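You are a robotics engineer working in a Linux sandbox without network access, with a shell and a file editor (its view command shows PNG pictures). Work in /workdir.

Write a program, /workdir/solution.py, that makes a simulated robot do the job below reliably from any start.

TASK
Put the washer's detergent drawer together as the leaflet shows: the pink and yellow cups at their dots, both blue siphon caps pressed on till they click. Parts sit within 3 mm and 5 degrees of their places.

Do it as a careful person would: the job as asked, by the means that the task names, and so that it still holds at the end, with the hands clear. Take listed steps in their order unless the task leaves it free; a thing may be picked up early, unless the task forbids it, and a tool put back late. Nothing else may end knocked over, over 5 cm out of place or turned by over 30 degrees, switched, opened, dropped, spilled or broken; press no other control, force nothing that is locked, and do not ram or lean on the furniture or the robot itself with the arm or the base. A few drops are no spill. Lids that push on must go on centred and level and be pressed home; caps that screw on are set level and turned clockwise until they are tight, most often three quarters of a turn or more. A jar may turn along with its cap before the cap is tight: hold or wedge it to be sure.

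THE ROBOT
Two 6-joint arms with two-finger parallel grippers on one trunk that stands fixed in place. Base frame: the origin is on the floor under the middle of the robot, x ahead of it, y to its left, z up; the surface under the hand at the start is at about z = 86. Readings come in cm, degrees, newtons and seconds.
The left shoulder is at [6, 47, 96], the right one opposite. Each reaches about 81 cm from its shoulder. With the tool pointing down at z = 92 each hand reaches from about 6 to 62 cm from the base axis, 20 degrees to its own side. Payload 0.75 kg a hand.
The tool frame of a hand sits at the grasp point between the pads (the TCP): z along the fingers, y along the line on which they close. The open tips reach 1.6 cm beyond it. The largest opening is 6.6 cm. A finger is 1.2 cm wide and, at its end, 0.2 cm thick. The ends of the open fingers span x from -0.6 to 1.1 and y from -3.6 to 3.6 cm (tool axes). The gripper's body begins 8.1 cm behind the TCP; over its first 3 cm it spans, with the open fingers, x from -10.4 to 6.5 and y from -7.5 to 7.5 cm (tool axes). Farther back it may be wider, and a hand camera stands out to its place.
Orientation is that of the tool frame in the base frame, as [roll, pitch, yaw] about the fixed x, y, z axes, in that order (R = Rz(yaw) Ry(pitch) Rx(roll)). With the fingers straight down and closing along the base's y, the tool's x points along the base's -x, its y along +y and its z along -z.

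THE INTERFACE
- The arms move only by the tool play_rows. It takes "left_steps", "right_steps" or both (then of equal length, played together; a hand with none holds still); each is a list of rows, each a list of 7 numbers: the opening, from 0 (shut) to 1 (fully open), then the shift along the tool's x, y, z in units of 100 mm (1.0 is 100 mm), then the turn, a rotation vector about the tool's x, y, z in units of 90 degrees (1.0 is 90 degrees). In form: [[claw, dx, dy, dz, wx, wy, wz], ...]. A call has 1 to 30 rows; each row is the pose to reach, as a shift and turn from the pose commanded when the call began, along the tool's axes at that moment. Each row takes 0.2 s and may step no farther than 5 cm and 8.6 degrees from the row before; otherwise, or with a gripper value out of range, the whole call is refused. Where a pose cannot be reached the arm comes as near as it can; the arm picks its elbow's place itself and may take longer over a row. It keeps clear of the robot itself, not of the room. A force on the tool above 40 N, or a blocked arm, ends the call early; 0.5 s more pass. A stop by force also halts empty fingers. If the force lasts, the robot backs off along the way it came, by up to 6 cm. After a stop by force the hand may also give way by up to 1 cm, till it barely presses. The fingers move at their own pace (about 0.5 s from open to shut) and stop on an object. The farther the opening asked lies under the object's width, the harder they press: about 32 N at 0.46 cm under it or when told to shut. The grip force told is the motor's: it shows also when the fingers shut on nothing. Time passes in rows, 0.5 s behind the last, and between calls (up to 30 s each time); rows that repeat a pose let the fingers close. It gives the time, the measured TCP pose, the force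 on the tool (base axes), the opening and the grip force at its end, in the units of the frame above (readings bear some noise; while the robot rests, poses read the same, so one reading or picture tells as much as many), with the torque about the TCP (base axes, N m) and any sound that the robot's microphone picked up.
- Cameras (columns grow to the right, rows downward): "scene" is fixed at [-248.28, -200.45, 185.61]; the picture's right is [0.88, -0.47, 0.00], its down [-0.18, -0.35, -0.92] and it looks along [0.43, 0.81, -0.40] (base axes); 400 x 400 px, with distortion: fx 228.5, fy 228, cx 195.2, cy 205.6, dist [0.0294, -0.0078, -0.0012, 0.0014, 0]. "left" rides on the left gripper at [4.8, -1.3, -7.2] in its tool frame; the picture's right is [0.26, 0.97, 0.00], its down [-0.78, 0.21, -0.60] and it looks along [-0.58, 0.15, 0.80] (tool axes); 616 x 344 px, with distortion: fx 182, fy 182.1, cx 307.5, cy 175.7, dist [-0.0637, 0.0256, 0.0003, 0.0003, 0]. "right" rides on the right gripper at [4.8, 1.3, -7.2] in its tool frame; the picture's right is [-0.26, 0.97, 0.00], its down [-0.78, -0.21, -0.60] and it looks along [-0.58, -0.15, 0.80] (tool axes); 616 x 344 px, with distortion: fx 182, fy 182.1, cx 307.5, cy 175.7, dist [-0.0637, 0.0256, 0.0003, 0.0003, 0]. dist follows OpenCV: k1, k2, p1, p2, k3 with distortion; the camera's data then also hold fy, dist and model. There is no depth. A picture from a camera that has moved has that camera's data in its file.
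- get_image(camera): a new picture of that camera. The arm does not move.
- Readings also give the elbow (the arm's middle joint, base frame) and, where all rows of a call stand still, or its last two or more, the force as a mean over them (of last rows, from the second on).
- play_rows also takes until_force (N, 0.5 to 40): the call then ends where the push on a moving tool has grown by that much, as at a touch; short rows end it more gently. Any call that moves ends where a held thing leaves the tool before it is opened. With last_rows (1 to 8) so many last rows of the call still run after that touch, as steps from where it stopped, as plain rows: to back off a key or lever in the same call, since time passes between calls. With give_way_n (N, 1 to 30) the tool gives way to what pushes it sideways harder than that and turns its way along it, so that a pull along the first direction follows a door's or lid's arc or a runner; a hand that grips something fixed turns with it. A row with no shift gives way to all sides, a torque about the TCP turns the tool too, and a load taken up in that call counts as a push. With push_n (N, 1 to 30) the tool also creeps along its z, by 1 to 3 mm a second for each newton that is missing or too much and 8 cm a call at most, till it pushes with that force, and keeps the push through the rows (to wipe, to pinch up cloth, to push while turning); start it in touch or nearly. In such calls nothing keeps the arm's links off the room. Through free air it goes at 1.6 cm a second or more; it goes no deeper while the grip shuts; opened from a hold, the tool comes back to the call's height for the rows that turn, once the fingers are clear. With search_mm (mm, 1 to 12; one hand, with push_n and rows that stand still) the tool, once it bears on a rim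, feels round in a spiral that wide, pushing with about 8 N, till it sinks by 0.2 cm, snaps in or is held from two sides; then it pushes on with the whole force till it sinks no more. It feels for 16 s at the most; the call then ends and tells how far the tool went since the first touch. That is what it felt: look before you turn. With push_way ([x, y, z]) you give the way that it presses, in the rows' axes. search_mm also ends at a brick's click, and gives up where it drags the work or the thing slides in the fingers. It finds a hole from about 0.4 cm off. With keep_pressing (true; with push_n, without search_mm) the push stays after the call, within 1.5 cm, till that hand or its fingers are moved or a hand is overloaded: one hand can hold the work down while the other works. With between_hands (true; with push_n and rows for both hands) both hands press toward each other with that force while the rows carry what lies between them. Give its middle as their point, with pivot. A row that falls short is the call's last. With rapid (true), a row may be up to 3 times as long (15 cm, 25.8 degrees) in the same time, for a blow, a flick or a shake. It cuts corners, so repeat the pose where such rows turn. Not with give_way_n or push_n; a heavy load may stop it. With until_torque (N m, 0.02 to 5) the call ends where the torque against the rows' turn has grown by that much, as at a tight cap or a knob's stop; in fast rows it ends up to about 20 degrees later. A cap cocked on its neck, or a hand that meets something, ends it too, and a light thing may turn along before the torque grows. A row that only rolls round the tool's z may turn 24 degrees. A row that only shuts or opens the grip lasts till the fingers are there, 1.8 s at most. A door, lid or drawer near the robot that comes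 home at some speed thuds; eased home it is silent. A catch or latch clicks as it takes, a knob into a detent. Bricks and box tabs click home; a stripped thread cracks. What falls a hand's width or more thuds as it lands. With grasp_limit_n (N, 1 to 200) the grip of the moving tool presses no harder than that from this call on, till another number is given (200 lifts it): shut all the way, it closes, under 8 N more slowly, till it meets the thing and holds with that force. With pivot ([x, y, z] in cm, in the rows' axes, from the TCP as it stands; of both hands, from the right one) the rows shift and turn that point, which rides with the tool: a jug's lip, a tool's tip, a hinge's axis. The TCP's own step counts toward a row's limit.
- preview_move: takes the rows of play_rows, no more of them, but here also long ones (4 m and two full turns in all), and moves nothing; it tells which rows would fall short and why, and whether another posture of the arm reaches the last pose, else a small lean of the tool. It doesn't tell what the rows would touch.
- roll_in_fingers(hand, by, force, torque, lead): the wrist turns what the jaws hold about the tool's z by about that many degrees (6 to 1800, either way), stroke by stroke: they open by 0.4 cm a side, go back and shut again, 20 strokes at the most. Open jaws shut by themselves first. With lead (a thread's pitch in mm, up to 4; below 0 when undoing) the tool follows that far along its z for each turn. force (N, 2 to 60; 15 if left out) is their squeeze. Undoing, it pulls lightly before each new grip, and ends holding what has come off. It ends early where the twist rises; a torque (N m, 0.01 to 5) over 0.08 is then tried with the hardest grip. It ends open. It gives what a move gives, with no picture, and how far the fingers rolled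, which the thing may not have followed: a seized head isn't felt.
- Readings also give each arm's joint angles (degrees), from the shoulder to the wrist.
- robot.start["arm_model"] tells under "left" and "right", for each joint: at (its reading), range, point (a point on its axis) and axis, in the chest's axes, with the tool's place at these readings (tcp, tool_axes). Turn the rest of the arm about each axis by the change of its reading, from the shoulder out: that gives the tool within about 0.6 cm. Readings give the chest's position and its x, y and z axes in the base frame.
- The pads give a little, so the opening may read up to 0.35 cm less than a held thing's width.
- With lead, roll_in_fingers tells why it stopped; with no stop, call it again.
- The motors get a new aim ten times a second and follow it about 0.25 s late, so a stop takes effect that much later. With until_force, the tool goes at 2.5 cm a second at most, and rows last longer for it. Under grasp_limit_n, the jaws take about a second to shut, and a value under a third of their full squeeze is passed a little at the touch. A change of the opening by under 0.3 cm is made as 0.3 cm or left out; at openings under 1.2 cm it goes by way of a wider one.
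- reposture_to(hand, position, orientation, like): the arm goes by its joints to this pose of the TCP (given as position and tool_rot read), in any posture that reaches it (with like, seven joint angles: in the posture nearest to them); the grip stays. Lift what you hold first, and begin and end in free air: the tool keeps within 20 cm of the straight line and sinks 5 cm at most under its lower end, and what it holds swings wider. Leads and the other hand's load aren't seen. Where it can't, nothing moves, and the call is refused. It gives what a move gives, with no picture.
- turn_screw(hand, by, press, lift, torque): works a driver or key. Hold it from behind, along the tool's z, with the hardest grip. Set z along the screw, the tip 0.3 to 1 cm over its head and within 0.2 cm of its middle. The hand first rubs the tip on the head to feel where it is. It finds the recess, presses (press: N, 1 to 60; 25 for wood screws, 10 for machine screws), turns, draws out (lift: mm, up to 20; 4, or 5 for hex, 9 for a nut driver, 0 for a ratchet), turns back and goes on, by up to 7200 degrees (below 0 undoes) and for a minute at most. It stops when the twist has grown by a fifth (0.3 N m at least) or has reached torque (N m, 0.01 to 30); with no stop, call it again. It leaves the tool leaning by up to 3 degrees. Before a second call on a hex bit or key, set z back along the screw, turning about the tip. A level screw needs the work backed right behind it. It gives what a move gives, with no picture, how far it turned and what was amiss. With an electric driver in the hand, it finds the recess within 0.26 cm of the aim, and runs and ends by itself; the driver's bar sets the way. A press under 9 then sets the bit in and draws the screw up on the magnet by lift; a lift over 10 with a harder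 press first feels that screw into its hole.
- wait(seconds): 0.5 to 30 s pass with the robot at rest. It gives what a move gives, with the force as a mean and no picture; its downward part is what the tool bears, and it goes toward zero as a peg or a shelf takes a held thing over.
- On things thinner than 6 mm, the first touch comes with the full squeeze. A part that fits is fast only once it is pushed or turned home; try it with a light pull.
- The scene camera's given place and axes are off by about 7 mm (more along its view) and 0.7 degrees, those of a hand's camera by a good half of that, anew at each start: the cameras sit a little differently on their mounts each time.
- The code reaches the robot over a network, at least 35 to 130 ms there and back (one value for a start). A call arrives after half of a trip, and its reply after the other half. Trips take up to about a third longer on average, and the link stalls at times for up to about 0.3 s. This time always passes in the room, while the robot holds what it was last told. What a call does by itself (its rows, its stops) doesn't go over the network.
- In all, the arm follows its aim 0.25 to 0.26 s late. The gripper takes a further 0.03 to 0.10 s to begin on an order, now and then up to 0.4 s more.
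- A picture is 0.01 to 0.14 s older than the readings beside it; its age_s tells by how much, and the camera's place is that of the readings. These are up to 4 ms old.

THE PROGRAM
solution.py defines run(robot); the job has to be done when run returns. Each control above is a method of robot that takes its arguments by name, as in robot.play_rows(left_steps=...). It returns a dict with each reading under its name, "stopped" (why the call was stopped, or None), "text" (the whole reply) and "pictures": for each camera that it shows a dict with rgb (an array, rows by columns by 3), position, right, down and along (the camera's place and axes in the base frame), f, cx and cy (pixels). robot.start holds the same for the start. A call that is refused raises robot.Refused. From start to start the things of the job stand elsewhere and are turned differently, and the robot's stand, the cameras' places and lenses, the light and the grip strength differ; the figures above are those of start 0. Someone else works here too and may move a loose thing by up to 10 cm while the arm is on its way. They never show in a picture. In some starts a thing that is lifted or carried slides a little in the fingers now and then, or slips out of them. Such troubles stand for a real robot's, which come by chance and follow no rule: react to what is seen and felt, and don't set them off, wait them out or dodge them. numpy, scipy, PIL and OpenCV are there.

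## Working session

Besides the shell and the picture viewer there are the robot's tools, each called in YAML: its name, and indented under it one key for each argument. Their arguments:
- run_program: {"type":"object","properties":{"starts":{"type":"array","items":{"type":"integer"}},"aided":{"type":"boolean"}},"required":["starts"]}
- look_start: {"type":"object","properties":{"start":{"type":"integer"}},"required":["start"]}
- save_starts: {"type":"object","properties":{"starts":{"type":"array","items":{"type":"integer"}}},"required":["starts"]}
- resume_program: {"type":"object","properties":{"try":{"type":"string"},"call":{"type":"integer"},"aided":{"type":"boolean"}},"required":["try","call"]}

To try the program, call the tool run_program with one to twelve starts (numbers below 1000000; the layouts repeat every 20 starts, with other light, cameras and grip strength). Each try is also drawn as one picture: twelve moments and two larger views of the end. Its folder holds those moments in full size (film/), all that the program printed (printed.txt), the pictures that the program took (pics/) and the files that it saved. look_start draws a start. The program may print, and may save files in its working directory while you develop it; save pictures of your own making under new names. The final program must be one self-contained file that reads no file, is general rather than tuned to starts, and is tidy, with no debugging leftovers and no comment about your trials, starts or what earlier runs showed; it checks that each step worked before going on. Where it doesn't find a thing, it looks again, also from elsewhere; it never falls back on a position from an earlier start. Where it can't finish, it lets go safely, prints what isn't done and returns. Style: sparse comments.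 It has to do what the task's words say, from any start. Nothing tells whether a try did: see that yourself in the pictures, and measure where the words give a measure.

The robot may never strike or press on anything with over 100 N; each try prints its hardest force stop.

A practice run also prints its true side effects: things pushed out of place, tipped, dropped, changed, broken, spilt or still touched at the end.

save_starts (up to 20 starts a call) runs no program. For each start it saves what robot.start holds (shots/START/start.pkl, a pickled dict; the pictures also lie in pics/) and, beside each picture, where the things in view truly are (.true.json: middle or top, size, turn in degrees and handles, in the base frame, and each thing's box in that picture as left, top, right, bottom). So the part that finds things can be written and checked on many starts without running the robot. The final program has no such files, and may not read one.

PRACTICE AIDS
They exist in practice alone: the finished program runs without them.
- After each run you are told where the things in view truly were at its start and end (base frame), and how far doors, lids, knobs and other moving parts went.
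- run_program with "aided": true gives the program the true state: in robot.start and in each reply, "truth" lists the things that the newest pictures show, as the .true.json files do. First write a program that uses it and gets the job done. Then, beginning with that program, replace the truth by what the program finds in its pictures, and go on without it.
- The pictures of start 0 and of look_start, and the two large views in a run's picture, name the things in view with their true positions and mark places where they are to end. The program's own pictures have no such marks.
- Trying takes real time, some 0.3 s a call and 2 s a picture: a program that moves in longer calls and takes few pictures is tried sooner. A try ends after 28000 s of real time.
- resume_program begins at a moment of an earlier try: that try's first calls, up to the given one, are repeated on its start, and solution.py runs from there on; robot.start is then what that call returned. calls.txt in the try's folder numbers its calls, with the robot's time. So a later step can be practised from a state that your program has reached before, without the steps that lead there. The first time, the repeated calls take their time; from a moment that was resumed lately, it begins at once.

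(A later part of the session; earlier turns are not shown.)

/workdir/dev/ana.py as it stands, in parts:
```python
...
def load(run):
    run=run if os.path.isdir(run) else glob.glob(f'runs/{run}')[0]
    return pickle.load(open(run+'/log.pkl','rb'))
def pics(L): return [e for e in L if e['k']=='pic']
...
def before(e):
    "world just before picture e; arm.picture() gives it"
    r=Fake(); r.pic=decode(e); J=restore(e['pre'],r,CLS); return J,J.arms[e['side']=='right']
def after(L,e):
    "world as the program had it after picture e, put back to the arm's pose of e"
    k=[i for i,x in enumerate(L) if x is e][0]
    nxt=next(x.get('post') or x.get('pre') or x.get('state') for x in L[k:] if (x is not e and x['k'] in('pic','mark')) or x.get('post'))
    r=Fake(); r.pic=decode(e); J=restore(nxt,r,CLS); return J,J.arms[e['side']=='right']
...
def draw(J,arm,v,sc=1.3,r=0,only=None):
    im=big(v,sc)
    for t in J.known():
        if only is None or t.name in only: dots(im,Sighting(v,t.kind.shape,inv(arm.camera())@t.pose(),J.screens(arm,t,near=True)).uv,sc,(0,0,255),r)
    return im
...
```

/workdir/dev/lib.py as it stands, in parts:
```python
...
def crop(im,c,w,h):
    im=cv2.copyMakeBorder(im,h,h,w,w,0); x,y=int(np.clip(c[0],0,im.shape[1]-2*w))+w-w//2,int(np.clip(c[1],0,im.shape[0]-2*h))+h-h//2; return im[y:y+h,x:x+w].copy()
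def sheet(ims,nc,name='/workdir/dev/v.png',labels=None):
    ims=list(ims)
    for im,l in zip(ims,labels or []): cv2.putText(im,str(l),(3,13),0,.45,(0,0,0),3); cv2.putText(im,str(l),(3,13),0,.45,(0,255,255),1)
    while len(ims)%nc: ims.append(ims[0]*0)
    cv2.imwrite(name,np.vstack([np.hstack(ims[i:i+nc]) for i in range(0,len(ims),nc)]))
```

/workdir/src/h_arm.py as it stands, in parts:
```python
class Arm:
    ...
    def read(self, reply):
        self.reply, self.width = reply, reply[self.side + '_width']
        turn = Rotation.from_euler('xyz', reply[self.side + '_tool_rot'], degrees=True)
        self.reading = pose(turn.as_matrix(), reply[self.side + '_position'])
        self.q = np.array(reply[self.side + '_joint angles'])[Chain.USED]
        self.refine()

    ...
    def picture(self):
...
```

```bash
cd /workdir && cat src/i_plan.py src/j_find.py src/k_world.py
```

```text
@lru_cache(None)
def hand_points(opening):
    """Points on the fingers and the gripper's body in the tool frame, and the room each needs."""
    fingers = [[x, side * (opening / 2 + y), 1.6 - t] for t in (0, 0.5, 1, 1.5, 2, 2.7, 3.4, 4.2, 5, 6, 7, 8, 9) for side in (-1, 1)
               for x in (-0.07 - 0.35 * t, 0.39, 0.84 + 0.21 * t + 0.8 * (t > 5.5)) for y in (0, min(0.26 + 0.41 * t, 2.8))]
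    body = [[x, y, z] for x0, x1, half, z0, z1 in ((-2.6, 2.4, 7.6, -10.1, -7.6), (-10.8, -3, 3, -13.7, -9.7), (3, 6.6, 2, -9.2, -7.1))
            for x in np.linspace(x0, x1, int((x1 - x0) / 1.5) + 2) for y in np.linspace(-half, half, int(half / 0.75) + 2) for z in (z0, z1)]
    return np.array(fingers + body), np.r_[[0.05] * len(fingers), [0.6] * len(body)]


class Scene:
    """Obstacles: (kind, pose) pairs, the bench, and the clutter behind the line x = back."""

    def __init__(self, items, back):
        self.items, self.back = items, back
        self.solids = [(inv(T), apply(T, kind.middle), kind.radius, kind.bulk) for kind, T in items]

    def plus(self, *items):
        return Scene(self.items + list(items), self.back)

    def gaps(self, P, cap=3.0):
        x, z = P[:, 0] - self.back, P[:, 2] - BENCH
        gap = np.minimum(cap, np.minimum(np.maximum(11 - x, z - 20), np.maximum(2 - x, z - 4.5)))
        for to_local, middle, radius, boxes in self.solids:
            near = np.linalg.norm(P - middle, axis=1) < radius + cap
            if near.any():
                gap[near] = np.minimum(gap[near], gap_to(apply(to_local, P[near]), boxes))
        return gap

    def room(self, chain, q, opening, load=None):
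        """Clearance of the fingers and their load, and of the rest of the arm, beyond what they need."""
        elbow, wrist, T = chain.joints(q)
        points, need = hand_points(round(opening, 1))
        if load is not None:
            points, need = np.vstack([points, load]), np.r_[need, np.zeros(len(load))]
        P = apply(T, points)
        gap = np.minimum(self.gaps(P), P[:, 2] - BENCH - 0.1) - need
        links = np.vstack([wrist + np.linspace(0, 8, 4)[:, None] * T[:3, 2], np.linspace(wrist, elbow, 14)])
        return gap[need < 0.5].min(), min(gap[need > 0.5].min(), self.gaps(links, 7.0).min() - 4.0)


def raised(chain, T, rise):
    """Joint angles for a pose lifted by rise, drawn in toward the shoulder as far as that takes."""
    inward = unit((chain.shoulder - T[:3, 3]) * [1, 1, 0])
    for back in np.arange(0, 30, 1.5):
        q = chain.ik(shift(rise * Z + back * inward) @ T)
        if q is not None and q[2] - chain.crook > 16 and q[4] < chain.limits[4, 1] - 2:
            return q
    return None


def route(arm, goal, scene, load):
    """The shortest of some paths in joint angles that keeps clear of the scene."""
    chain, start = arm.chain, arm.angles()
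    ends = [chain.fk(q) for q in (start, goal)]
    near = [min(scene.room(chain, q, arm.opening, load)) - 0.25 for q in (start, goal)]

    def samples(path):
        return np.vstack([np.linspace(a, b, int(np.abs((b - a) / [2, 2, 2, 4, 4, 8]).max()) + 2) for a, b in zip([start, *path], path)])

    def shortfall(path):
        worst = 0
        for q in samples(path):
            at = chain.fk(q)[:3, 3]
            need = min(2.0, *[gap + 0.2 * np.linalg.norm(at - T[:3, 3]) for gap, T in zip(near, ends)])
            worst = max(worst, need - min(scene.room(chain, q, arm.opening, load)))
            if worst > best[0]:
                break
        return worst

    paths, low = [[goal]], min(T[2, 3] for T in ends)
    for height in low + np.array([2.5, 5, 8, 12, 17, 23, 29]):
        a, b = [raised(chain, T, max(0, height - T[2, 3])) for T in ends]
        if a is not None and b is not None:
            between_ends = (a + b) / 2
            paths += [[a, goal], [b, goal], [a, b, goal]] + [[a, between_ends + [0, -lean, lean, 0, 0, 0], b, goal] for lean in (10, 25)]
    best = 3, None
    for path in sorted(paths, key=lambda path: np.abs(np.diff([start, *path], axis=0) / [2, 2, 2, 4, 4, 8]).max(1).sum()):
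        worst = shortfall(path)
        if worst < best[0] - 0.05:
            best = worst, path
        if worst <= 0:
            break
    if best[0] > 1.5:
        raise Trouble('no free way for the arm')
    return best[1]


def aimed(yaw, tilt, point):
    return pose(rot(Z, yaw) @ rot(Y, 180 - tilt), point)


def vantages(arm, point, distance, scene, way=None):
    """Postures, easiest first, from which the camera sees a point clear of the fingers; if given, looking along way."""
    ray = unit([-0.22, 0, 1])
    T = np.array([aimed(yaw, tilt, point) for yaw in range(0, 360, 15) for tilt in range(-30, 46, 15)]) @ shift(-arm.lens[:3, 3] - distance * ray)
    wanted, leeway = (unit([0.3, 0, -1]), 25) if way is None else (unit(way), 12)
    q = arm.chain.solve(T)
    cost = arm.chain.strain(q) + (np.degrees(np.arccos(np.clip(T[:, :3, :3] @ ray @ wanted, -1, 1))) / leeway) ** 2
    return ((cost[k], q[k]) for k in np.argsort(cost) if cost[k] < np.inf and min(scene.room(arm.chain, q[k], 6.6)) > 1.5)


class Grasp:
    """Where the tool is in a part's frame, leaning by tilt about the line on which the fingers close."""

    def __init__(self, point, turn, width, tilt):
        R = rot(Z, turn) @ rot(Y, 180 - tilt)
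        self.tool, self.point, self.width, self.tilt = pose(R, point - R @ PAD), point, width, tilt

    def rolled(self, roll):
        """The tool leaning across the fingers as well; the part swings into line as it is lifted."""
        axis = unit(np.cross(self.tool[:3, 1], Z))
        lift = 0.5 * (self.width + 1) * abs(np.sin(np.radians(roll)))
        return shift(self.point + lift * Z) @ pose(rot(axis, roll)) @ shift(-self.point) @ self.tool


@lru_cache(None)
def grasps(kind):
    return [Grasp(np.array(point, float), turn, width, tilt) for point, turn, width in kind.grips for tilt in kind.tilts]


@lru_cache(64)
def variants(kind, options, rolls):
    """For each grasp in every turn and roll: the level tool pose, the rolled one, and what the roll costs."""
    level = np.array([[turn @ g.tool for turn in kind.turns for _ in rolls] for g in options])
    tools = np.array([[turn @ (g.rolled(roll) if roll else g.tool) for turn in kind.turns for roll in rolls] for g in options])
    return level, tools, np.tile(np.abs(rolls) / 4, len(kind.turns))


class Holds:
    """The ways in which arms can hold a part at a pose and lift it by rise; cost is by arm, grasp and variant."""

    def __init__(self, arms, kind, T, rise, picking, scene=None, options=None):
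        self.grasps = options or grasps(kind)
        level, tools, extra = variants(kind, tuple(self.grasps), kind.rolls if picking else (0,))
        self.arms, self.tools, self.slack = arms, T @ tools, NARROW if picking else RELEASE
        self.scene = scene.plus((kind, T)) if scene and picking else scene
        self.low, self.high = [np.array([arm.chain.solve(shift(h * Z) @ self.tools) for arm in arms]) for h in (0, rise)]
        slope, lean = np.abs((T @ level)[..., 2, 1]), np.degrees(np.arccos(np.clip(-self.tools[..., 2, 2], -1, 1)))
        self.cost = np.array([arm.chain.strain(a) + arm.chain.strain(b) for arm, a, b in zip(arms, self.low, self.high)]) / 2
        self.cost += np.where((slope < 0.25) & (lean < 58), (lean / 35) ** 2 + 60 * slope ** 2 + extra, np.inf)
        self.bound, self.checked = self.cost.min(2), {}

    def check(self, a, g):
        """Raise the bound for an arm and grasp to the cost of its best variant that keeps clear; gives that tool pose."""
        if (a, g) not in self.checked:
            best, chain, opening = (np.inf, None), self.arms[a].chain, self.grasps[g].width + self.slack
            for v in np.argsort(self.cost[a, g]):
                if self.cost[a, g, v] >= best[0]:
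                    break
                fingers, body = self.scene.room(chain, self.low[a, g, v], opening)
                cost = self.cost[a, g, v] + 2 * max(0, 1.2 - body) + 2 * max(0, 0.3 - fingers)
                if min(fingers, body) > 0 and cost < best[0] and min(self.scene.room(chain, self.high[a, g, v], opening)) > 0:
                    best = cost, self.tools[g, v]
            self.bound[a, g], self.checked[a, g] = best
        return self.checked[a, g]


Way = namedtuple('Way', 'cost arm grasp tools', defaults=[None] * 3)


def best_way(*ends, extra=0):
    """The cheapest arm and grasp that serve all the given holds; those without a scene are not checked for room."""
    while True:
        total = sum(end.bound for end in ends) + extra
        a, g = np.unravel_index(total.argmin(), total.shape)
        if total[a, g] == np.inf:
            return Way(np.inf)
        unchecked = [end for end in ends if end.scene and (a, g) not in end.checked]
        if not unchecked:
            return Way(total[a, g], ends[0].arms[a], ends[0].grasps[g], [end.checked.get((a, g)) for end in ends])
        unchecked[0].check(a, g)


def agreement(kind, found, screens):
    """How well a fit explains the picture, from 0 to 1: edges met in the worst direction, times the colour's fill."""
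    T, _, _, share, seen = found
    view = seen.view
    power = seen.weight[:, None] * seen.J[:, :3] ** 2
    slack = 0.03 * power.sum()
    worst = ((seen.met @ power + slack * share) / (power.sum(0) + slack)).min()
    C = apply(T, kind.core)
    uv = view.project(C)[None]
    shown = view.open_at(uv)[0]
    for S, boxes in screens:
        shown[shown] &= ~hidden(apply(inv(S), C[shown]), inv(S)[:3, 3], boxes)
    fill = view.pick(view.tone[kind.shape.colour], uv)[0][shown].mean() if shown.any() else 0.5
    return (share + worst) / 2 * (0.4 + 0.6 * ramp(fill, 0.1, 0.7))


def edge_maps(view, tone):
    """Edge strength in eight directions, where the given colour is near."""
    scale = 1 / (8 * (view.smooth.mean(2, keepdims=True) + 25))
    gx, gy = [cv2.Sobel(view.smooth, cv2.CV_32F, *order) * scale for order in ((1, 0), (0, 1))]
    near, maps = 0.15 + 0.85 * cv2.dilate(tone, np.ones((3, 3))), []
    gx, gy = [2 * g - g.mean(2, keepdims=True) * 1.42 for g in (gx, gy)]
    whole = (gx ** 2 + gy ** 2).sum(2)
    for a in np.arange(8) * np.pi / 8:
        power = ((np.cos(a) * gx + np.sin(a) * gy) ** 2).sum(2)
        maps.append((power / (whole + 1e-9)) ** 5 * power / (power + 0.03 ** 2) * near)
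    return np.array(maps, np.float32)


def candidates(view, camera, kind, area, screens, count=8):
    """Poses on the bench, within area, where the picture could show the kind, best first."""
    to_camera, unexplained = inv(camera), view.free.copy()
    for S, boxes in screens:
        for box in boxes.reshape(-1, 3, 2):
            corners = apply(S, np.stack(np.meshgrid(*box), -1).reshape(-1, 3))
            if corners[:, 2].min() > 1:
                cv2.fillConvexPoly(unexplained, cv2.convexHull(view.project(corners).round().astype(np.int32)), 0)
    tone = view.tone[kind.shape.colour] * unexplained
    maps, step, found = edge_maps(view, tone), np.clip(kind.radius / 7, 0.35, 1.8), []
    wide = lru_cache(None)(lambda r: np.array([cv2.GaussianBlur(cv2.dilate(m, np.ones((2 * r + 1,) * 2)), (0, 0), 0.6 * r) for m in maps]))
    cells = np.mgrid[area[0]:area[1]:step, area[2]:area[3]:step, 0:1].reshape(3, -1).T
    for rest in kind.rests:
        C = apply(to_camera, cells + apply(rest, kind.middle))
        uv = view.project(C).round().astype(int)
        inside = (C[:, 2] > 3) & (uv >= 0).all(1) & (uv < view.size).all(1)
        spots = cells[inside][cv2.dilate(tone, np.ones((5, 5)))[uv[inside, 1], uv[inside, 0]] > 0.5]
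        upright = tipped(rest) < 1
        period = 360 / len(kind.turns) if upright else 360
        tiles = np.floor(spots[:, :2] / max(8, kind.radius * 1.3)) @ [1000, 1]
        for tile in np.unique(tiles):
            group = spots[tiles == tile]
            middle = group.mean(0)
            distance = np.linalg.norm(camera[:3, 3] - middle - BENCH * Z)
            field = wide(int(np.clip(0.5 * step * view.focal[0] / distance + 0.5, 1, 6)))
            for yaw in np.arange(0, period, min(20, np.degrees(step / kind.radius))):
                T = shift(middle) @ spin(yaw) @ rest
                P, along, _, sort, _ = kind.shape.outline(apply(inv(T), camera[:3, 3]))
                take = np.flatnonzero(sort != CREASE)
                take = take[np.linspace(0, len(take) - 1, 70).astype(int)]
                C = apply(to_camera @ T, P[take])
                tangent = view.project(apply(to_camera @ T, P[take] + 0.05 * along[take])) - view.project(C)
                way = np.round(np.arctan2(tangent[:, 0], -tangent[:, 1]) * 8 / np.pi).astype(int) % 8
                u, v = np.moveaxis(view.project(C + ((group - middle) @ camera[:3, :3])[:, None]).round().astype(int), 2, 0)
                shown = (u >= 0) & (u < view.size[0]) & (v >= 0) & (v < view.size[1])
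                u, v = u * shown, v * shown
                weight = shown * unexplained[v, u] * np.linalg.norm(tangent, axis=1)
                score = (field[way, v, u] * weight).sum(1) / (0.75 * weight.sum(1) + 0.25 * np.linalg.norm(tangent, axis=1).sum())
                found += [(score[k], shift(group[k] - middle) @ T) for k in np.argsort(-score)[:2]]
    chosen = []
    for _, T in sorted(found, key=lambda item: -item[0]):
        if len(chosen) < count and all(apart(kind, T, other) > 2.5 * step for other in chosen):
            chosen.append(T)
    return chosen


def apart(kind, A, B):
    """How far two poses of a kind differ at its corners, at most."""
    corners = kind.skin[[0, -1]]
    return min(np.linalg.norm(apply(A @ turn, corners) - apply(B, corners), axis=1).max() for turn in kind.turns)


def rate(view, kind, T, cov, screens):
    """Fit a kind near T: (agreement, share of its outline in view, the fit)."""
    found = fit(view, kind.shape, T, cov, screens)
    if not found:
        return 0, 0, None
    return agreement(kind, found, screens), found[4].count / len(kind.shape.outline(inv(found[0])[:3, 3])[0]), found


def detect(view, camera, doubt, kind, poses, screens):
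    """Of poses on the bench, and the look-alikes of the best, the one that fits best: (score, pose)."""
    step = np.clip(kind.radius / 7, 0.5, 1.5)

    def tried(T):
        R = block_diag(T[:3, :3], T[:3, :3])
        cov = R.T @ spread(step, step, 0.2 + 0.15 * doubt, doubt, doubt, np.degrees(step / kind.radius)) @ R
        score, shown, found = rate(view, kind, inv(camera) @ T, cov, screens)
        return (score * min(1, 0.45 + shown), camera @ found[0]) if found else (0, T)

    best = max(map(tried, poses), key=lambda item: item[0], default=(0, None))
    if best[0] > 0.2:
        best = max([best, *[tried(best[1] @ twin) for twin in kind.twins]], key=lambda item: item[0])
    return best


class World:
    """What is known of the arms and the things, kept up to date from pictures."""
    WORK, SHEET = (18, 68, -28, 48), (25, 65, -62, -24)

    def __init__(self, robot):
        self.belief = Belief()
        self.arms = tuple(Arm(robot, side, self.belief) for side in ('left', 'right'))
        self.things = {name: Thing(name, kind, self.belief) for name, kind in KINDS.items()}
        self.shell = self.things['shell']

    def known(self, *but):
        return [t for t in self.things.values() if t.base is not None and t not in but]

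    def screens(self, arm, thing, *but, near=False):
        to_camera = inv(arm.camera())
        others = [(to_camera @ t.pose(), t.kind) for t in self.known(thing, *but)]
        if near:
            def cone(T, kind):
                middle = apply(T, kind.middle)
                return middle, np.degrees(np.arcsin(min(1, (kind.radius + 1) / np.linalg.norm(middle))))
            axis, half = cone(to_camera @ thing.pose(), thing.kind)
            others = [other for other in others if angle(axis, cone(*other)[0]) < half + cone(*other)[1]]
        return [(T, kind.shape.boxes) for T, kind in others]

    @staticmethod
    def relation(arm, thing):
        return lambda: inv(arm.camera()) @ thing.pose(), np.r_[arm.slots(), arm.mount, thing.slots()]

    def track(self, arm, view, thing, jolt=None):
        """Update a thing from a view. Gives the agreement, or None if too little of it shows. It may have moved by jolt."""
        relation, screens = self.relation(arm, thing), self.screens(arm, thing, near=True)
        T, cov = self.belief.expect(*relation)
        if Sighting(view, thing.kind.shape, T, screens).count < max(15, 0.15 * len(thing.kind.shape.outline(inv(T)[:3, 3])[0])):
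            return None
        score, _, found = rate(view, thing.kind, T, cov, screens)
        if jolt:
            other, _, moved = rate(view, thing.kind, T, cov + thing.scatter(*jolt), screens)
            if other > max(score + 0.06, FAIR):
                thing.doubt(*jolt)
                score, found = other, moved
        if score > FAIR:
            self.belief.absorb(*relation, *found[:3])
        return score

    def search(self, arm, view, thing, area, beat):
        """Look for a thing anywhere in an area of the bench, and move it there if it scores over beat."""
        kind, camera, screens = thing.kind, arm.camera(), self.screens(arm, thing)
        gate, block = self.things['gate'], self.things['block']
        slots = [shift([x, 0, 0.5]) for x in (-2.3, 2.3)]
        if kind is BLOCK:
            poses = [gate.pose() @ inv(slot) for slot in slots if gate.base is not None]
        elif kind is STRAINER:
            poses = [block.pose() @ slot for slot in slots if block.base is not None]
            poses = [T for T in poses if np.linalg.norm((T - gate.pose())[:3, 3]) > 2]
        else:
            poses = candidates(view, camera, kind, area, screens)
        if kind is GATE:
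            screens = self.screens(arm, thing, block) + [(inv(camera), np.array([[0, 99, -99, 99, 0, BENCH + 1.7]]))]
        doubt = np.sqrt(np.trace(self.belief.expect(arm.camera, np.r_[arm.slots(), arm.mount])[1][3:5, 3:5]))
        score, T = detect(view, camera, np.clip(doubt, 0.5, 3), kind, poses, screens)
        if score <= beat:
            return 0
        thing.rest(T, 2, 10, score > SURE)
        relation = self.relation(arm, thing)
        found = fit(view, kind.shape, inv(camera) @ T, spread(0.1, 0.1, 0.1, 0.5, 0.5, 0.5), screens)
        if found:
            self.belief.absorb(*relation, *found[:3])
        thing.score = score
        return score

    def scan(self, arm, wanted=None):
        """One picture: follow what is known, and search for what is unknown or in doubt."""
        view = arm.picture()
        for thing in sorted(self.known(), key=lambda t: -t.score):
            score = self.track(arm, view, thing)
            if score is not None and score < FAIR:
                thing.score = min(thing.score - 0.05, SURE - 0.05)
        for thing in wanted or self.things.values():
            if thing.carrier is None and thing.score < SURE:
                self.search(arm, view, thing, self.SHEET if thing.kind is LEAFLET else self.WORK, max(GOOD, thing.score + 0.02))
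        return view


FAIR, GOOD, SURE = 0.3, 0.38, 0.5
```

```bash
cd /workdir && cat src/l_crew.py src/m_plan.py src/n_job.py dev/harness.py dev/x2.py dev/build.sh
```

```text
class Crew(World):
    """Moves the arms about the bench and takes the pictures that find the things."""

    def __init__(self, robot):
        super().__init__(robot)
        self.field, self.busy = (20, 60, -20, 40), None

    def scene(self, *but):
        return Scene([(t.kind, t.pose()) for t in self.known(*but) if not isinstance(t.carrier, Arm)], self.field[1])

    def held(self, arm):
        return next((t for t in self.known() if t.carrier is arm), None)

    @staticmethod
    def home(arm):
        inward = -25 * np.sign(arm.chain.shoulder[1])
        return arm.chain.ik(aimed(inward, 0, [*(arm.chain.shoulder + 22 * rot(Z, inward)[:, 0])[:2], BENCH + 32]))

    def travel(self, arm, goal):
        """Take an arm to joint angles, the other one out of the way first."""
        if self.busy not in (None, arm):
            self.park()
        self.busy = arm
        for _ in range(3):
            load = self.held(arm)
            if arm.follow(route(arm, goal, self.scene(), load and apply(load.local(), load.kind.skin)), hold=1):
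                return
            if load and arm.empty():
                raise Lost(f'the {load.name} slipped out')
        raise Trouble('the arm is blocked')

    def park(self):
        if self.busy:
            self.travel(self.busy, self.home(self.busy))
        self.busy = None

    def rise(self):
        """Lift both hands above everything on the bench, with nothing known of it yet."""
        for arm in self.arms:
            T = arm.pose()
            outward = unit((T[:3, 3] - arm.chain.shoulder) * [1, 1, 0])
            leaning = pose(rot(np.cross(outward, Z), 20) @ T[:3, :3], T[:3, 3])
            arm.follow([raised(arm.chain, leaning, BENCH + 31 - T[2, 3])])
        for arm in self.arms:
            arm.follow([self.home(arm)])

    def overview(self, arm, yaw, tilt, x, y, height):
        arm.opening = 6.6
        q = raised(arm.chain, aimed(yaw, tilt, [x, y, BENCH + height]), 0)
        if q is not None and min(self.scene().room(arm.chain, q, 6.6)) > 1.5:
            self.travel(arm, q)
            self.scan(arm)

    def survey(self):
        left, right = self.arms
        self.rise()
        for arm, *place in ((right, 0, 8, 26, -12, 31), (right, -5, 22, 22, -30, 32), (right, 10, 15, 35, -8, 27),
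                            (left, 0, 8, 26, 16, 31), (left, 0, 15, 36, 14, 26), (left, -10, 5, 28, 6, 22)):
            self.overview(arm, *place)
        P = np.vstack([apply(t.pose(), t.kind.skin) for t in self.known() if t.kind is not LEAFLET])
        self.field = P[:, 0].min(), P[:, 0].max(), P[:, 1].min(), P[:, 1].max() + 5

    def look(self, arm, *things):
        """One picture to update some things; gives how well each agreed."""
        self.view = arm.picture()
        return [self.track(arm, self.view, t, t.jolt()) for t in things]

    def expect(self, arm, *things):
        for thing, score in zip(things, self.look(arm, *things)):
            if score is not None and score < FAIR:
                thing.score = 0
                raise Lost(f'the {thing.name} is not where it was')

    def inspect(self, point, distance, way=None, arms=None):
        """Point a camera at a spot; gives its arm, or None if none gets there."""
        scene = self.scene()
        options = [(cost + (arm is not self.busy), arm, q) for arm in arms or self.arms
                   for cost, q in islice(vantages(arm, point, distance, scene, way), 1)]
        if options:
            _, arm, q = min(options, key=first)
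            arm.opening = 6.6
            self.travel(arm, q)
            return arm


class Planner:
    """Chooses the next pick and place: a part to its seat, or else a move that makes that easier."""
    EASY, HARD, DETOUR = 6.5, 20, 10

    def __init__(self, arms, loose, seated, seats, field):
        """loose holds poses on the bench by name; seated and the open seats are in the shell's frame."""
        self.arms, self.loose, self.seated, self.seats, self.field = arms, loose, seated, seats, field
        self.rng, self.memo = np.random.default_rng(len(seated)), {}

    def scene(self, state, *but):
        poses = dict(state)
        if 'shell' not in but:
            poses.update({n: state['shell'] @ T for n, T in self.seated.items()})
        return Scene([(KINDS[n], T) for n, T in poses.items() if n not in but], self.field[1])

    def holds(self, name, T, rise, picking, state, but=()):
        """Holds of a thing at T; checked for room among state, if that is given."""
        key = name, T.tobytes(), picking, but
        if state is self.loose and key in self.memo:
            return self.memo[key]
        scene = state and self.scene(state, name, *but)
        if state and name == 'shell':
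            scene = scene.plus(*[(KINDS[n], T @ seat) for n, seat in self.seated.items()])
        found = Holds(self.arms, KINDS[name], T, rise, picking, scene)
        if state is self.loose:
            self.memo[key] = found
        return found

    def seating(self, name, state, check, mover=None):
        """The way from a part's place to its seat. Unless check is set, room is only checked where mover does not matter."""
        T, seat = state[name], state['shell'] @ self.seats[name]
        if check:
            return best_way(self.holds(name, T, 3, True, state), self.holds(name, seat, 6, False, state))
        return best_way(self.holds(name, T, 3, True, None if mover == name else self.loose, (mover,)),
                        self.holds(name, seat, 6, False, None if mover == 'shell' else self.loose, (mover,)))

    def handling(self, name, state, check):
        """What it costs to pick a part up in a way that lets it be stood upright."""
        useless = np.array([np.inf if abs(g.tilt) > 80 else 0 for g in grasps(KINDS[name])])
        return best_way(self.holds(name, state[name], 3, True, state if check else None), extra=useless).cost

    def later(self, name, state):
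        others = [n for n in self.seats if n != name and n in state and (KINDS[n] is not CAP or tipped(state[n]) < 30)]
        return sum(min(self.DETOUR, self.seating(n, state, False, 'shell').cost) for n in others)

    def spots(self, name, rests, count):
        """Free poses on the bench; for the shell, those to which it can slide."""
        kind, here, scene = KINDS[name], self.loose[name], self.scene(self.loose, name)
        x0, x1, y0, y1 = self.field
        sliding = kind is SHELL
        close = min(1.0, scene.gaps(apply(here, kind.skin)).min() - 0.1) if sliding else 0
        for _ in range(25 * count * bool(rests)):
            T = shift([self.rng.uniform(x0, x1), self.rng.uniform(y0, y1), 0]) @ spin(self.rng.uniform(0, 360)) @ rests[self.rng.integers(len(rests))]
            P = apply(T, kind.skin)
            if P[:, 0].min() < x0 - 3 * sliding or P[:, 0].max() > x1 or sliding and angle(T[:3, 0], here[:3, 0]) > 140:
                continue
            if scene.gaps(P).min() > (1.5 if sliding else 2.5) and (not sliding or all(
                    scene.gaps(apply(between(here, T, f), kind.skin)).min() > close for f in np.linspace(0.1, 0.9, 9))):
                yield T
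                count -= 1
                if not count:
                    return

    def detour(self, mover, rests, after, fee):
        """The best spot for mover, by the cost of taking it there and of what comes after: (total, mover, way, spot)."""
        here, kind = self.loose[mover], KINDS[mover]
        pick = self.holds(mover, here, 3, True, self.loose)

        def total(T, check):
            way = best_way(pick, self.holds(mover, T, 3, False, self.loose if check else None))
            if way.cost == np.inf:
                return np.inf,
            far = np.linalg.norm((T - here)[:3, 3]) / 40
            return fee + 0.6 * way.cost + far + after({**self.loose, mover: kind.settled(T)}, check), mover, way, T

        best = np.inf,
        if best_way(pick).cost < np.inf:
            for bound, T in sorted(((total(T, False)[0], T) for T in self.spots(mover, rests, 300)), key=first)[:60]:
                if bound < best[0] - 0.3:
                    best = min(best, total(T, True), key=first)
        return best

    def choose(self, name):
        """The name of the thing to move next, the way, and its spot on the bench (None for the seat)."""
        kind, loose = KINDS[name], self.loose
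        way = self.seating(name, loose, True)
        options = [(way.cost, name, way, None)]
        if way.cost > self.EASY:
            options.append(self.detour(name, kind.drops, lambda state, check: self.seating(name, state, check, name).cost, 5))
            options.append(self.detour('shell', SHELL.drops, lambda state, check: self.seating(name, state, check, 'shell').cost +
                                       self.later(name, state), 3 - self.later(name, loose)))
        if min(options, key=first)[0] > self.HARD:
            now = self.handling(name, loose, True)
            for other in (n for n in loose if n in ('shell', *self.seats) and np.linalg.norm((loose[n] - loose[name])[:3, 3]) < 25):
                option = self.detour(other, KINDS[other].rests[1:] or KINDS[other].drops, lambda state, check: self.handling(name, state, check), 0)
                if option[0] < now - 1:
                    options.append((option[0] + self.HARD - 4, *option[1:]))
        best = min(options, key=first)
        if best[0] == np.inf:
            raise Trouble(f'no way to handle the {name}')
        return best[1:]


class Job(Crew):
    def __init__(self, robot):
        super().__init__(robot)
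        self.seats, self.done = dict(SEATS), []

    def planner(self):
        loose = {t.name: t.pose() for t in self.known() if t.carrier is None}
        seated = {t.name: t.local() for t in self.known() if t.carrier is self.shell}
        return Planner(self.arms, loose, seated, {n: T for n, T in self.seats.items() if n not in self.done}, self.field)

    def hover(self, arm, tool, rises):
        """Go above a tool pose, by the first of the rises that leaves room."""
        scene, load = self.scene(), self.held(arm)
        postures = [q for q in (raised(arm.chain, tool, rise) for rise in rises) if q is not None]
        if not postures:
            raise Trouble('a pose is out of reach')
        self.travel(arm, max(postures, key=lambda q: min(0.8, *scene.room(arm.chain, q, arm.opening, load and apply(load.local(), load.kind.skin)))))

    def take(self, thing, way):
        arm, grasp, kind = way.arm, way.grasp, thing.kind
        grip = inv(thing.pose()) @ way.tools[0]
        arm.opening = 6.6
        self.hover(arm, way.tools[0], (6, 8, 11))
        self.expect(arm, thing)
        scene, q = self.scene(), arm.chain.ik(thing.pose() @ grip)
        if q is None:
            raise Trouble('a pose is out of reach')
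        arm.opening = max(np.minimum(6.6, grasp.width + np.array([kind.slack, 1.3, NARROW])), key=lambda o: min(0.25, scene.room(arm.chain, q, o)[0]))
        arm.line(shift(2.3 * Z) @ thing.pose() @ grip, stride=1.5, hold=1)
        self.expect(arm, thing)
        for _ in range(3):
            arm.line(thing.pose() @ grip, stride=0.7, hold=1)
            self.look(arm, thing)
            note('grip miss', log6(inv(thing.pose() @ grip) @ arm.pose()))
            if np.abs(log6(inv(thing.pose() @ grip) @ arm.pose())[:3]).max() < 0.2:
                break
        before = inv(arm.pose()) @ thing.pose()
        arm.fingers(0, grasp_limit_n=kind.force)
        arm.grip = grasp.width
        note('width', arm.width, grasp.width, arm.reply[arm.side + '_grip_force'])
        if not -0.5 < arm.width - grasp.width < 0.6:
            thing.doubt(*thing.jolt())
            raise Lost(f'the grip on the {thing.name} missed')
        ideal = min((inv(turn @ grasp.tool) for turn in kind.turns), key=lambda T: np.linalg.norm(log6(inv(T) @ before)[3:]))
        slip = log6(shift(-PAD) @ before @ inv(ideal) @ shift(PAD)) * [1, 0, 1, 0, 1, 0]
        thing.put(shift(PAD) @ exp6(slip) @ shift(-PAD) @ ideal, arm, 0.08, 0.04, 0.08, 0.7, 1.2, 0.7)

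    def lift(self, arm, thing, rise):
        q = raised(arm.chain, arm.pose(), rise)
        arm.line(shift(1.5 * Z) @ arm.pose(), arm.chain.fk(q), stride=1.2, hold=1)
        if arm.empty():
            raise Lost(f'the {thing.name} slipped out')
        self.look(arm, thing)

    def above_seat(self, arm, thing, way):
        seat = self.seats[thing.name]
        self.hover(arm, self.shell.pose() @ inv(self.planned_shell) @ way.tools[1], np.array([3, 4.5, 6]) + RIM_HEIGHT - seat[2, 3])
        self.expect(arm, self.shell)
        self.look(arm, self.shell, thing)


# ---- development harness (not part of the final program) ----
import pickle, base64, zlib, traceback, time as _time
LOG = []
class Recorder:
    def __init__(self, robot):
        self._r, self.start, self.Refused, self.n, self.truth, self.pic, self.t = robot, robot.start, robot.Refused, 0, robot.start.get('truth'), None, 0
    def __getattr__(self, name):
        def call(**kw):
            r = getattr(self._r, name)(**kw)
            self.n += 1; self.t = r.get('time_s', self.t)
            if r.get('truth'): self.truth = r['truth']
            if name == 'get_image':
                p = dict(r['pictures'][kw['camera']]); p['rgb'] = cv2.imencode('.png', p['rgb'])[1].tobytes(); self.pic = p
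                LOG.append(dict(k='pic', n=self.n, side=kw['camera'], pic=p, truth=r.get('truth'), pre=snap(), tag=caller()))
            else:
                LOG.append(dict(k='move', n=self.n, name=name, kw=kw, tag=caller(), reply={k: v for k, v in r.items() if k not in ('pictures',)}))
                if r.get('stopped') or 'sound' in r['text'].lower() or 'heard' in r['text'].lower(): note('reply', r.get('stopped'), [l for l in r['text'].split('\n') if 'sound' in l.lower() or 'heard' in l.lower()])
            return r
        return call
def caller():
    return '/'.join(f.name for f in traceback.extract_stack() if f.filename.endswith('solution.py') and f.name not in ('call', 'caller', 'run', 'send', 'picture', 'wrapped', 'main'))
JOB = None
def snap():
    J = JOB
    if J is None or not hasattr(J, 'things'): return None
    ref = lambda c: None if c is None else ('arm', c.side) if isinstance(c, Arm) else ('thing', c.name)
    plain = lambda o, skip: {k: v for k, v in vars(o).items() if k not in skip}
    return pickle.dumps(dict(x=J.belief.x, P=J.belief.P,
        arms=[{**plain(a, ('robot', 'belief', 'chain', 'reply')), 'reply': {k: v for k, v in a.reply.items() if k not in ('pictures', 'truth', 'arm_model')}, 'chain': vars(a.chain)} for a in J.arms],
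        things={n: {**plain(t, ('belief', 'kind', 'carrier')), 'carrier': ref(t.carrier)} for n, t in J.things.items()},
        job={**plain(J, ('belief', 'arms', 'things', 'shell', 'busy', 'robot', 'view')), 'busy': ref(J.busy)}))
def restore(blob, robot, cls):
    d = pickle.loads(blob); J = cls.__new__(cls); J.belief = Belief(); J.belief.x, J.belief.P = d['x'].copy(), d['P'].copy(); J.arms = []; J.things = {}
    for v in d['arms']:
        a = Arm.__new__(Arm); vars(a).update(v); a.chain = Chain.__new__(Chain); vars(a.chain).update(v['chain']); a.robot, a.belief = robot, J.belief; J.arms.append(a)
    J.arms = tuple(J.arms)
    for n, v in d['things'].items():
        t = Thing.__new__(Thing); vars(t).update(v); t.kind, t.belief = KINDS[n], J.belief; J.things[n] = t
    deref = lambda c: None if c is None else J.arms[c[1] == 'right'] if c[0] == 'arm' else J.things[c[1]]
    for t in J.things.values(): t.carrier = deref(t.carrier)
    vars(J).update(d['job']); J.busy = deref(J.busy); J.shell = J.things['shell']; J.robot = robot
    return J
NOTES = []
def note(*a):
    NOTES.append(f'[{REC.n}] ' + ' '.join(np.array2string(x, precision=2, suppress_small=True, max_line_width=200) if isinstance(x, np.ndarray) else f'{x:.2f}' if isinstance(x, float) else str(x) for x in a))
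def mark(name): LOG.append(dict(k='mark', n=REC.n, name=name, state=snap())); note('MARK', name)
_look = Crew.look
def wrapped(self, arm, *things):
    before = [t.pose() for t in things]; a0 = arm.pose()
    r = _look(self, arm, *things); LOG[-1]['post'] = snap(); LOG[-1]['scores'] = dict(zip([t.name for t in things], r))
    note('look', LOG[-1]['tag'].split('/')[-3:-1], *[x for t, s, T in zip(things, r, before) for x in (t.name, s if s is None else float(s), log6(inv(inv(a0) @ T) @ inv(arm.pose()) @ t.pose()))])
    return r
Crew.look = wrapped
def develop(robot, cls, body, blob=None):
    global JOB, REC
    REC = Recorder(robot); t0 = _time.time()
    try:
        if blob: JOB = restore(zlib.decompress(base64.b64decode(blob[0])), REC, cls); REC.n = blob[1]
        else: JOB = cls(REC)
        body(JOB)
    except Exception:
        note(traceback.format_exc()); print(traceback.format_exc()[-400:])
    LOG.append(dict(k='mark', n=REC.n, name='end', state=snap()))
    note('real', _time.time() - t0, 'cpu', _time.process_time(), 'sim', float(REC.t))
    pickle.dump(LOG, open('log.pkl', 'wb')); open('notes.txt', 'w').write('\n'.join(NOTES) + '\n')
def body(J):
    J.survey(); mark('surveyed')
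    t = J.things['pink']; mover, way, spot = J.planner().choose('pink'); note(mover, way.cost, way.arm.side, way.grasp.tilt)
    J.planned_shell = J.shell.pose()
    J.take(t, way); J.lift(way.arm, t, 3); J.above_seat(way.arm, t, way); mark('above')
def run(robot):
    develop(robot, Job, body)
#!/bin/bash
# usage: dev/build.sh [extra files]; concatenates src + extras into solution.py
cd /workdir; cat src/*.py "$@" > solution.py; python3 -m py_compile solution.py
```

```bash
cd /workdir; cat dev/ana.py dev/lib.py
```

```text
exec(open('dev/lay.py').read())
exec(compile(open('dev/harness.py').read(),'harness','exec'))
CLS=globals().get('Job',Crew)
class Fake:
    class Refused(Exception): pass
    def get_image(s,camera): return {'pictures':{camera:s.pic}}
def load(run):
    run=run if os.path.isdir(run) else glob.glob(f'runs/{run}')[0]
    return pickle.load(open(run+'/log.pkl','rb'))
def pics(L): return [e for e in L if e['k']=='pic']
def decode(e):
    p=dict(e['pic']); p['rgb']=cv2.imdecode(np.frombuffer(p['rgb'],np.uint8),1); return p
def before(e):
    "world just before picture e; arm.picture() gives it"
    r=Fake(); r.pic=decode(e); J=restore(e['pre'],r,CLS); return J,J.arms[e['side']=='right']
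def after(L,e):
    "world as the program had it after picture e, put back to the arm's pose of e"
    k=[i for i,x in enumerate(L) if x is e][0]
    nxt=next(x.get('post') or x.get('pre') or x.get('state') for x in L[k:] if (x is not e and x['k'] in('pic','mark')) or x.get('post'))
    r=Fake(); r.pic=decode(e); J=restore(nxt,r,CLS); return J,J.arms[e['side']=='right']
def truths(t):
    t=t['things'] if isinstance(t,dict) else t
    return [(KIND[o['name']][1],true_pose(o),o) for o in t or [] if o['name'] in KIND]
def errs(J,tr):
    out=''
    for n,t in J.things.items():
        n=n[:3]+n[-1]*(t.kind is CAP)
        if t.base is None: out+=f' {n} -'; continue
        c=[T for k,T,*_ in tr if k is t.kind]
        if t.kind is CAP: e=min([np.linalg.norm(t.middle()-apply(T,CAP.middle)) for T in c] or [-1])
        else: e=min([apart(t.kind,t.pose(),T) for T in c] or [-1])
        out+=f' {n} {t.score:.2f}/{e:.1f}'
    return out
def draw(J,arm,v,sc=1.3,r=0,only=None):
    im=big(v,sc)
    for t in J.known():
        if only is None or t.name in only: dots(im,Sighting(v,t.kind.shape,inv(arm.camera())@t.pose(),J.screens(arm,t,near=True)).uv,sc,(0,0,255),r)
    return im
def alltruth(L):
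    d={}
    for e in pics(L):
        for k,T,o in truths(e['truth']): d[(o['name'],tuple(o['centre']))]=(k,T,o)
    return list(d.values())
import glob,pickle,json,sys,os,time
for f in sorted(glob.glob('/workdir/src/*.py')): exec(compile(open(f).read(),f,'exec'))
np.set_printoptions(precision=3,suppress=True,linewidth=200)
def campose(p):
    R=np.array([p['right'],p['down'],p['along']]).T; u,_,v=np.linalg.svd(R); return pose(u@v,p['position'])
def toolpose(r,s): return pose(Rotation.from_euler('xyz',r[s+'_tool_rot'],degrees=True).as_matrix(),r[s+'_position'])
def oldlog(run):
    out={}
    for n,r,m in pickle.load(open(run+'/log.pkl','rb')):
        (s,p),=r['pictures'].items(); v=View(p); v.T=campose(p); v.side=s; v.tool=toolpose(m,s); v.width=m[s+'_width']; v.lens=inv(v.tool)@v.T; out[n]=v
    return out
def big(v,sc=3,gamma=1): return cv2.resize(((v.rgb[...,::-1]/255.)**gamma*255).astype(np.uint8),None,fx=sc,fy=sc,interpolation=cv2.INTER_CUBIC)
def dots(im,uv,sc=3,col=(0,0,255),r=0):
    for k,u in enumerate((np.asarray(uv)+.5)*sc-.5):
        if abs(u).max()<1e4: cv2.circle(im,(int(round(u[0])),int(round(u[1]))),r,col if np.ndim(col)==1 else tuple(map(int,col[k])),-1)
    return im
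def overlay(v,seen,sc=3,im=None,r=1):
    im=big(v,sc) if im is None else im
    m=getattr(seen,'met',np.ones(seen.count))
    return dots(im,seen.uv,sc,np.where((m>.25)[:,None],[0,200,0],[0,0,255]),r)
def crop(im,c,w,h):
    im=cv2.copyMakeBorder(im,h,h,w,w,0); x,y=int(np.clip(c[0],0,im.shape[1]-2*w))+w-w//2,int(np.clip(c[1],0,im.shape[0]-2*h))+h-h//2; return im[y:y+h,x:x+w].copy()
def sheet(ims,nc,name='/workdir/dev/v.png',labels=None):
    ims=list(ims)
    for im,l in zip(ims,labels or []): cv2.putText(im,str(l),(3,13),0,.45,(0,0,0),3); cv2.putText(im,str(l),(3,13),0,.45,(0,255,255),1)
    while len(ims)%nc: ims.append(ims[0]*0)
    cv2.imwrite(name,np.vstack([np.hstack(ims[i:i+nc]) for i in range(0,len(ims),nc)]))
```

```bash
cd /workdir && ls runs/012_start5 runs/012_start5/film | head -40; cat runs/012_start5/notes.txt | cut -c1-220; cat dev/lay.py; tail -15 runs/012_start5/calls.txt | cut -c1-200
```

```text
runs/012_start5:
calls.txt
film
film.png
log.pkl
notes.txt
pics
printed.txt
solution.py

runs/012_start5/film:
00_0s.png
01_7s.png
02_7s.png
03_13s.png
04_23s.png
05_30s.png
06_30s.png
07_40s.png
08_49s.png
09_54s.png
10_54s.png
11_59s.png
[19] MARK surveyed
[19] pink 0.43 left 0
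[21] look ['take', 'expect'] pink 0.70 [ 0.15 -0.55  0.41 -1.11 -0.02 -0.03]
[23] look ['take', 'expect'] pink 0.66 [ 0.06 -0.05  0.04  0.04  0.16 -0.02]
[25] look ['body', 'take'] pink 0.61 [ 0.02 -0.05  0.01  0.01  0.13  0.13]
[25] grip miss [ 0.07 -0.13  0.    0.12 -0.09  0.28]
[26] width 4.53 4.60 14.00
[28] look ['body', 'lift'] pink 0.60 [-0.02 -0.12  0.13 -0.23  0.74  0.37]
[30] look ['above_seat', 'expect'] shell 0.58 [ 0.29 -0.33  0.14 -0.49 -0.86 -0.5 ]
[31] look ['body', 'above_seat'] shell 0.58 [-0.01 -0.01 -0.01 -0.   -0.07 -0.03] pink 0.62 [-0.01  0.01  0.01  0.24  0.17 -0.03]
[31] MARK above
[31] real 59.39 cpu 21.54 sim 58.80
exec(open('dev/meas.py').read())
KIND={'detergent drawer shell':('shell',SHELL),'softener cup':('pink',CUPS['pink']),'bleach cup':('yellow',CUPS['yellow']),'cup cover':('cover',COVER),'front panel':('panel',PANEL),'siphon cap':('cap',CAP),'drying block':('block',BLOCK),'detergent drawer leaflet':('leaflet',LEAFLET),'liquid gate':('gate',GATE),'strainer plate':('strainer',STRAINER)}
def true_pose(o):
    n,k=KIND[o['name']]; x,y,z=o['centre']
    if n=='leaflet': return at(x,y,o['yaw']+90,0)@pose(rot(Y,30),[-9.65,0,86.5])
    if n=='cap' and o['tilt']>45: return at(x,y,o['yaw'],0)@k.rests[1]
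    return at(x,y,o['yaw'],o['foot_top_z'][0])
def layout(s):
    d={}
    for c in ('left','right','scene'):
        for o in json.load(open(f'shots/{s}/pics/000_{c}.true.json'))['things']:
            if o['name'] in KIND: d[(o['name'],tuple(o['centre']))]=o
    out={}
    for o in d.values():
        n,k=KIND[o['name']]
        if n=='cap': n+='1' if 'cap1' not in out else '2'
        out[n]=(k,true_pose(o))
    out.setdefault('cover',(COVER,at(56,-11,-90))); out.setdefault('leaflet',(LEAFLET,at(43,-40,0,0)@pose(rot(Y,30),[-9.65,0,86.5])))
    return out
class A_: pass
ARMS=[]
st=pickle.load(open('shots/0/start.pkl','rb'))
for sd in ('left','right'):
    a=A_(); a.side=sd; a.chain=Chain(st['arm_model'][sd],st['chest position']); ARMS.append(a)
17 39.6 s get_image
18 43.4 s play_rows
19 43.5 s get_image
20 48.8 s play_rows
21 48.9 s get_image
22 50.4 s play_rows
23 50.5 s get_image
24 52.2 s play_rows
25 52.3 s get_image
26 54.4 s play_rows
27 56.0 s play_rows
28 56.0 s get_image
29 58.8 s play_rows
30 58.9 s get_image
31 59.2 s get_image
```

```bash
cd /workdir && export OMP_NUM_THREADS=1 && cat > dev/last.py <<'E'
# usage: last.py RUN [n ...]  -> sheet of pictures with overlays (default: last 4)
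exec(open('dev/ana.py').read())
L=load(sys.argv[1]); P=pics(L)
args=[a for a in sys.argv[2:] if a.lstrip('-').isdigit()]; flags=[a for a in sys.argv[2:] if a not in args]
sel=[e for e in P if str(e['n']) in args] or P[-4:]
ims=[]
for e in sel:
    J,arm=after(L,e); A=before(e)[1]; v=A.picture(); arm.q=A.q; arm.reading=A.reading
    sc=2.2 if 'z' in flags else 1.3
    im=big(v,sc) if 'raw' in flags else draw(J,arm,v,sc)
    if 'z' in flags: im=crop(im,np.array([308,195])*sc,800,520)
    ims.append(im)
sheet(ims,2 if len(ims)>1 else 1,labels=[f"{e['n']} {e['tag'][-40:]}" for e in sel])
E
python3 dev/last.py 012_start5 z
```

```text
(no output)
```

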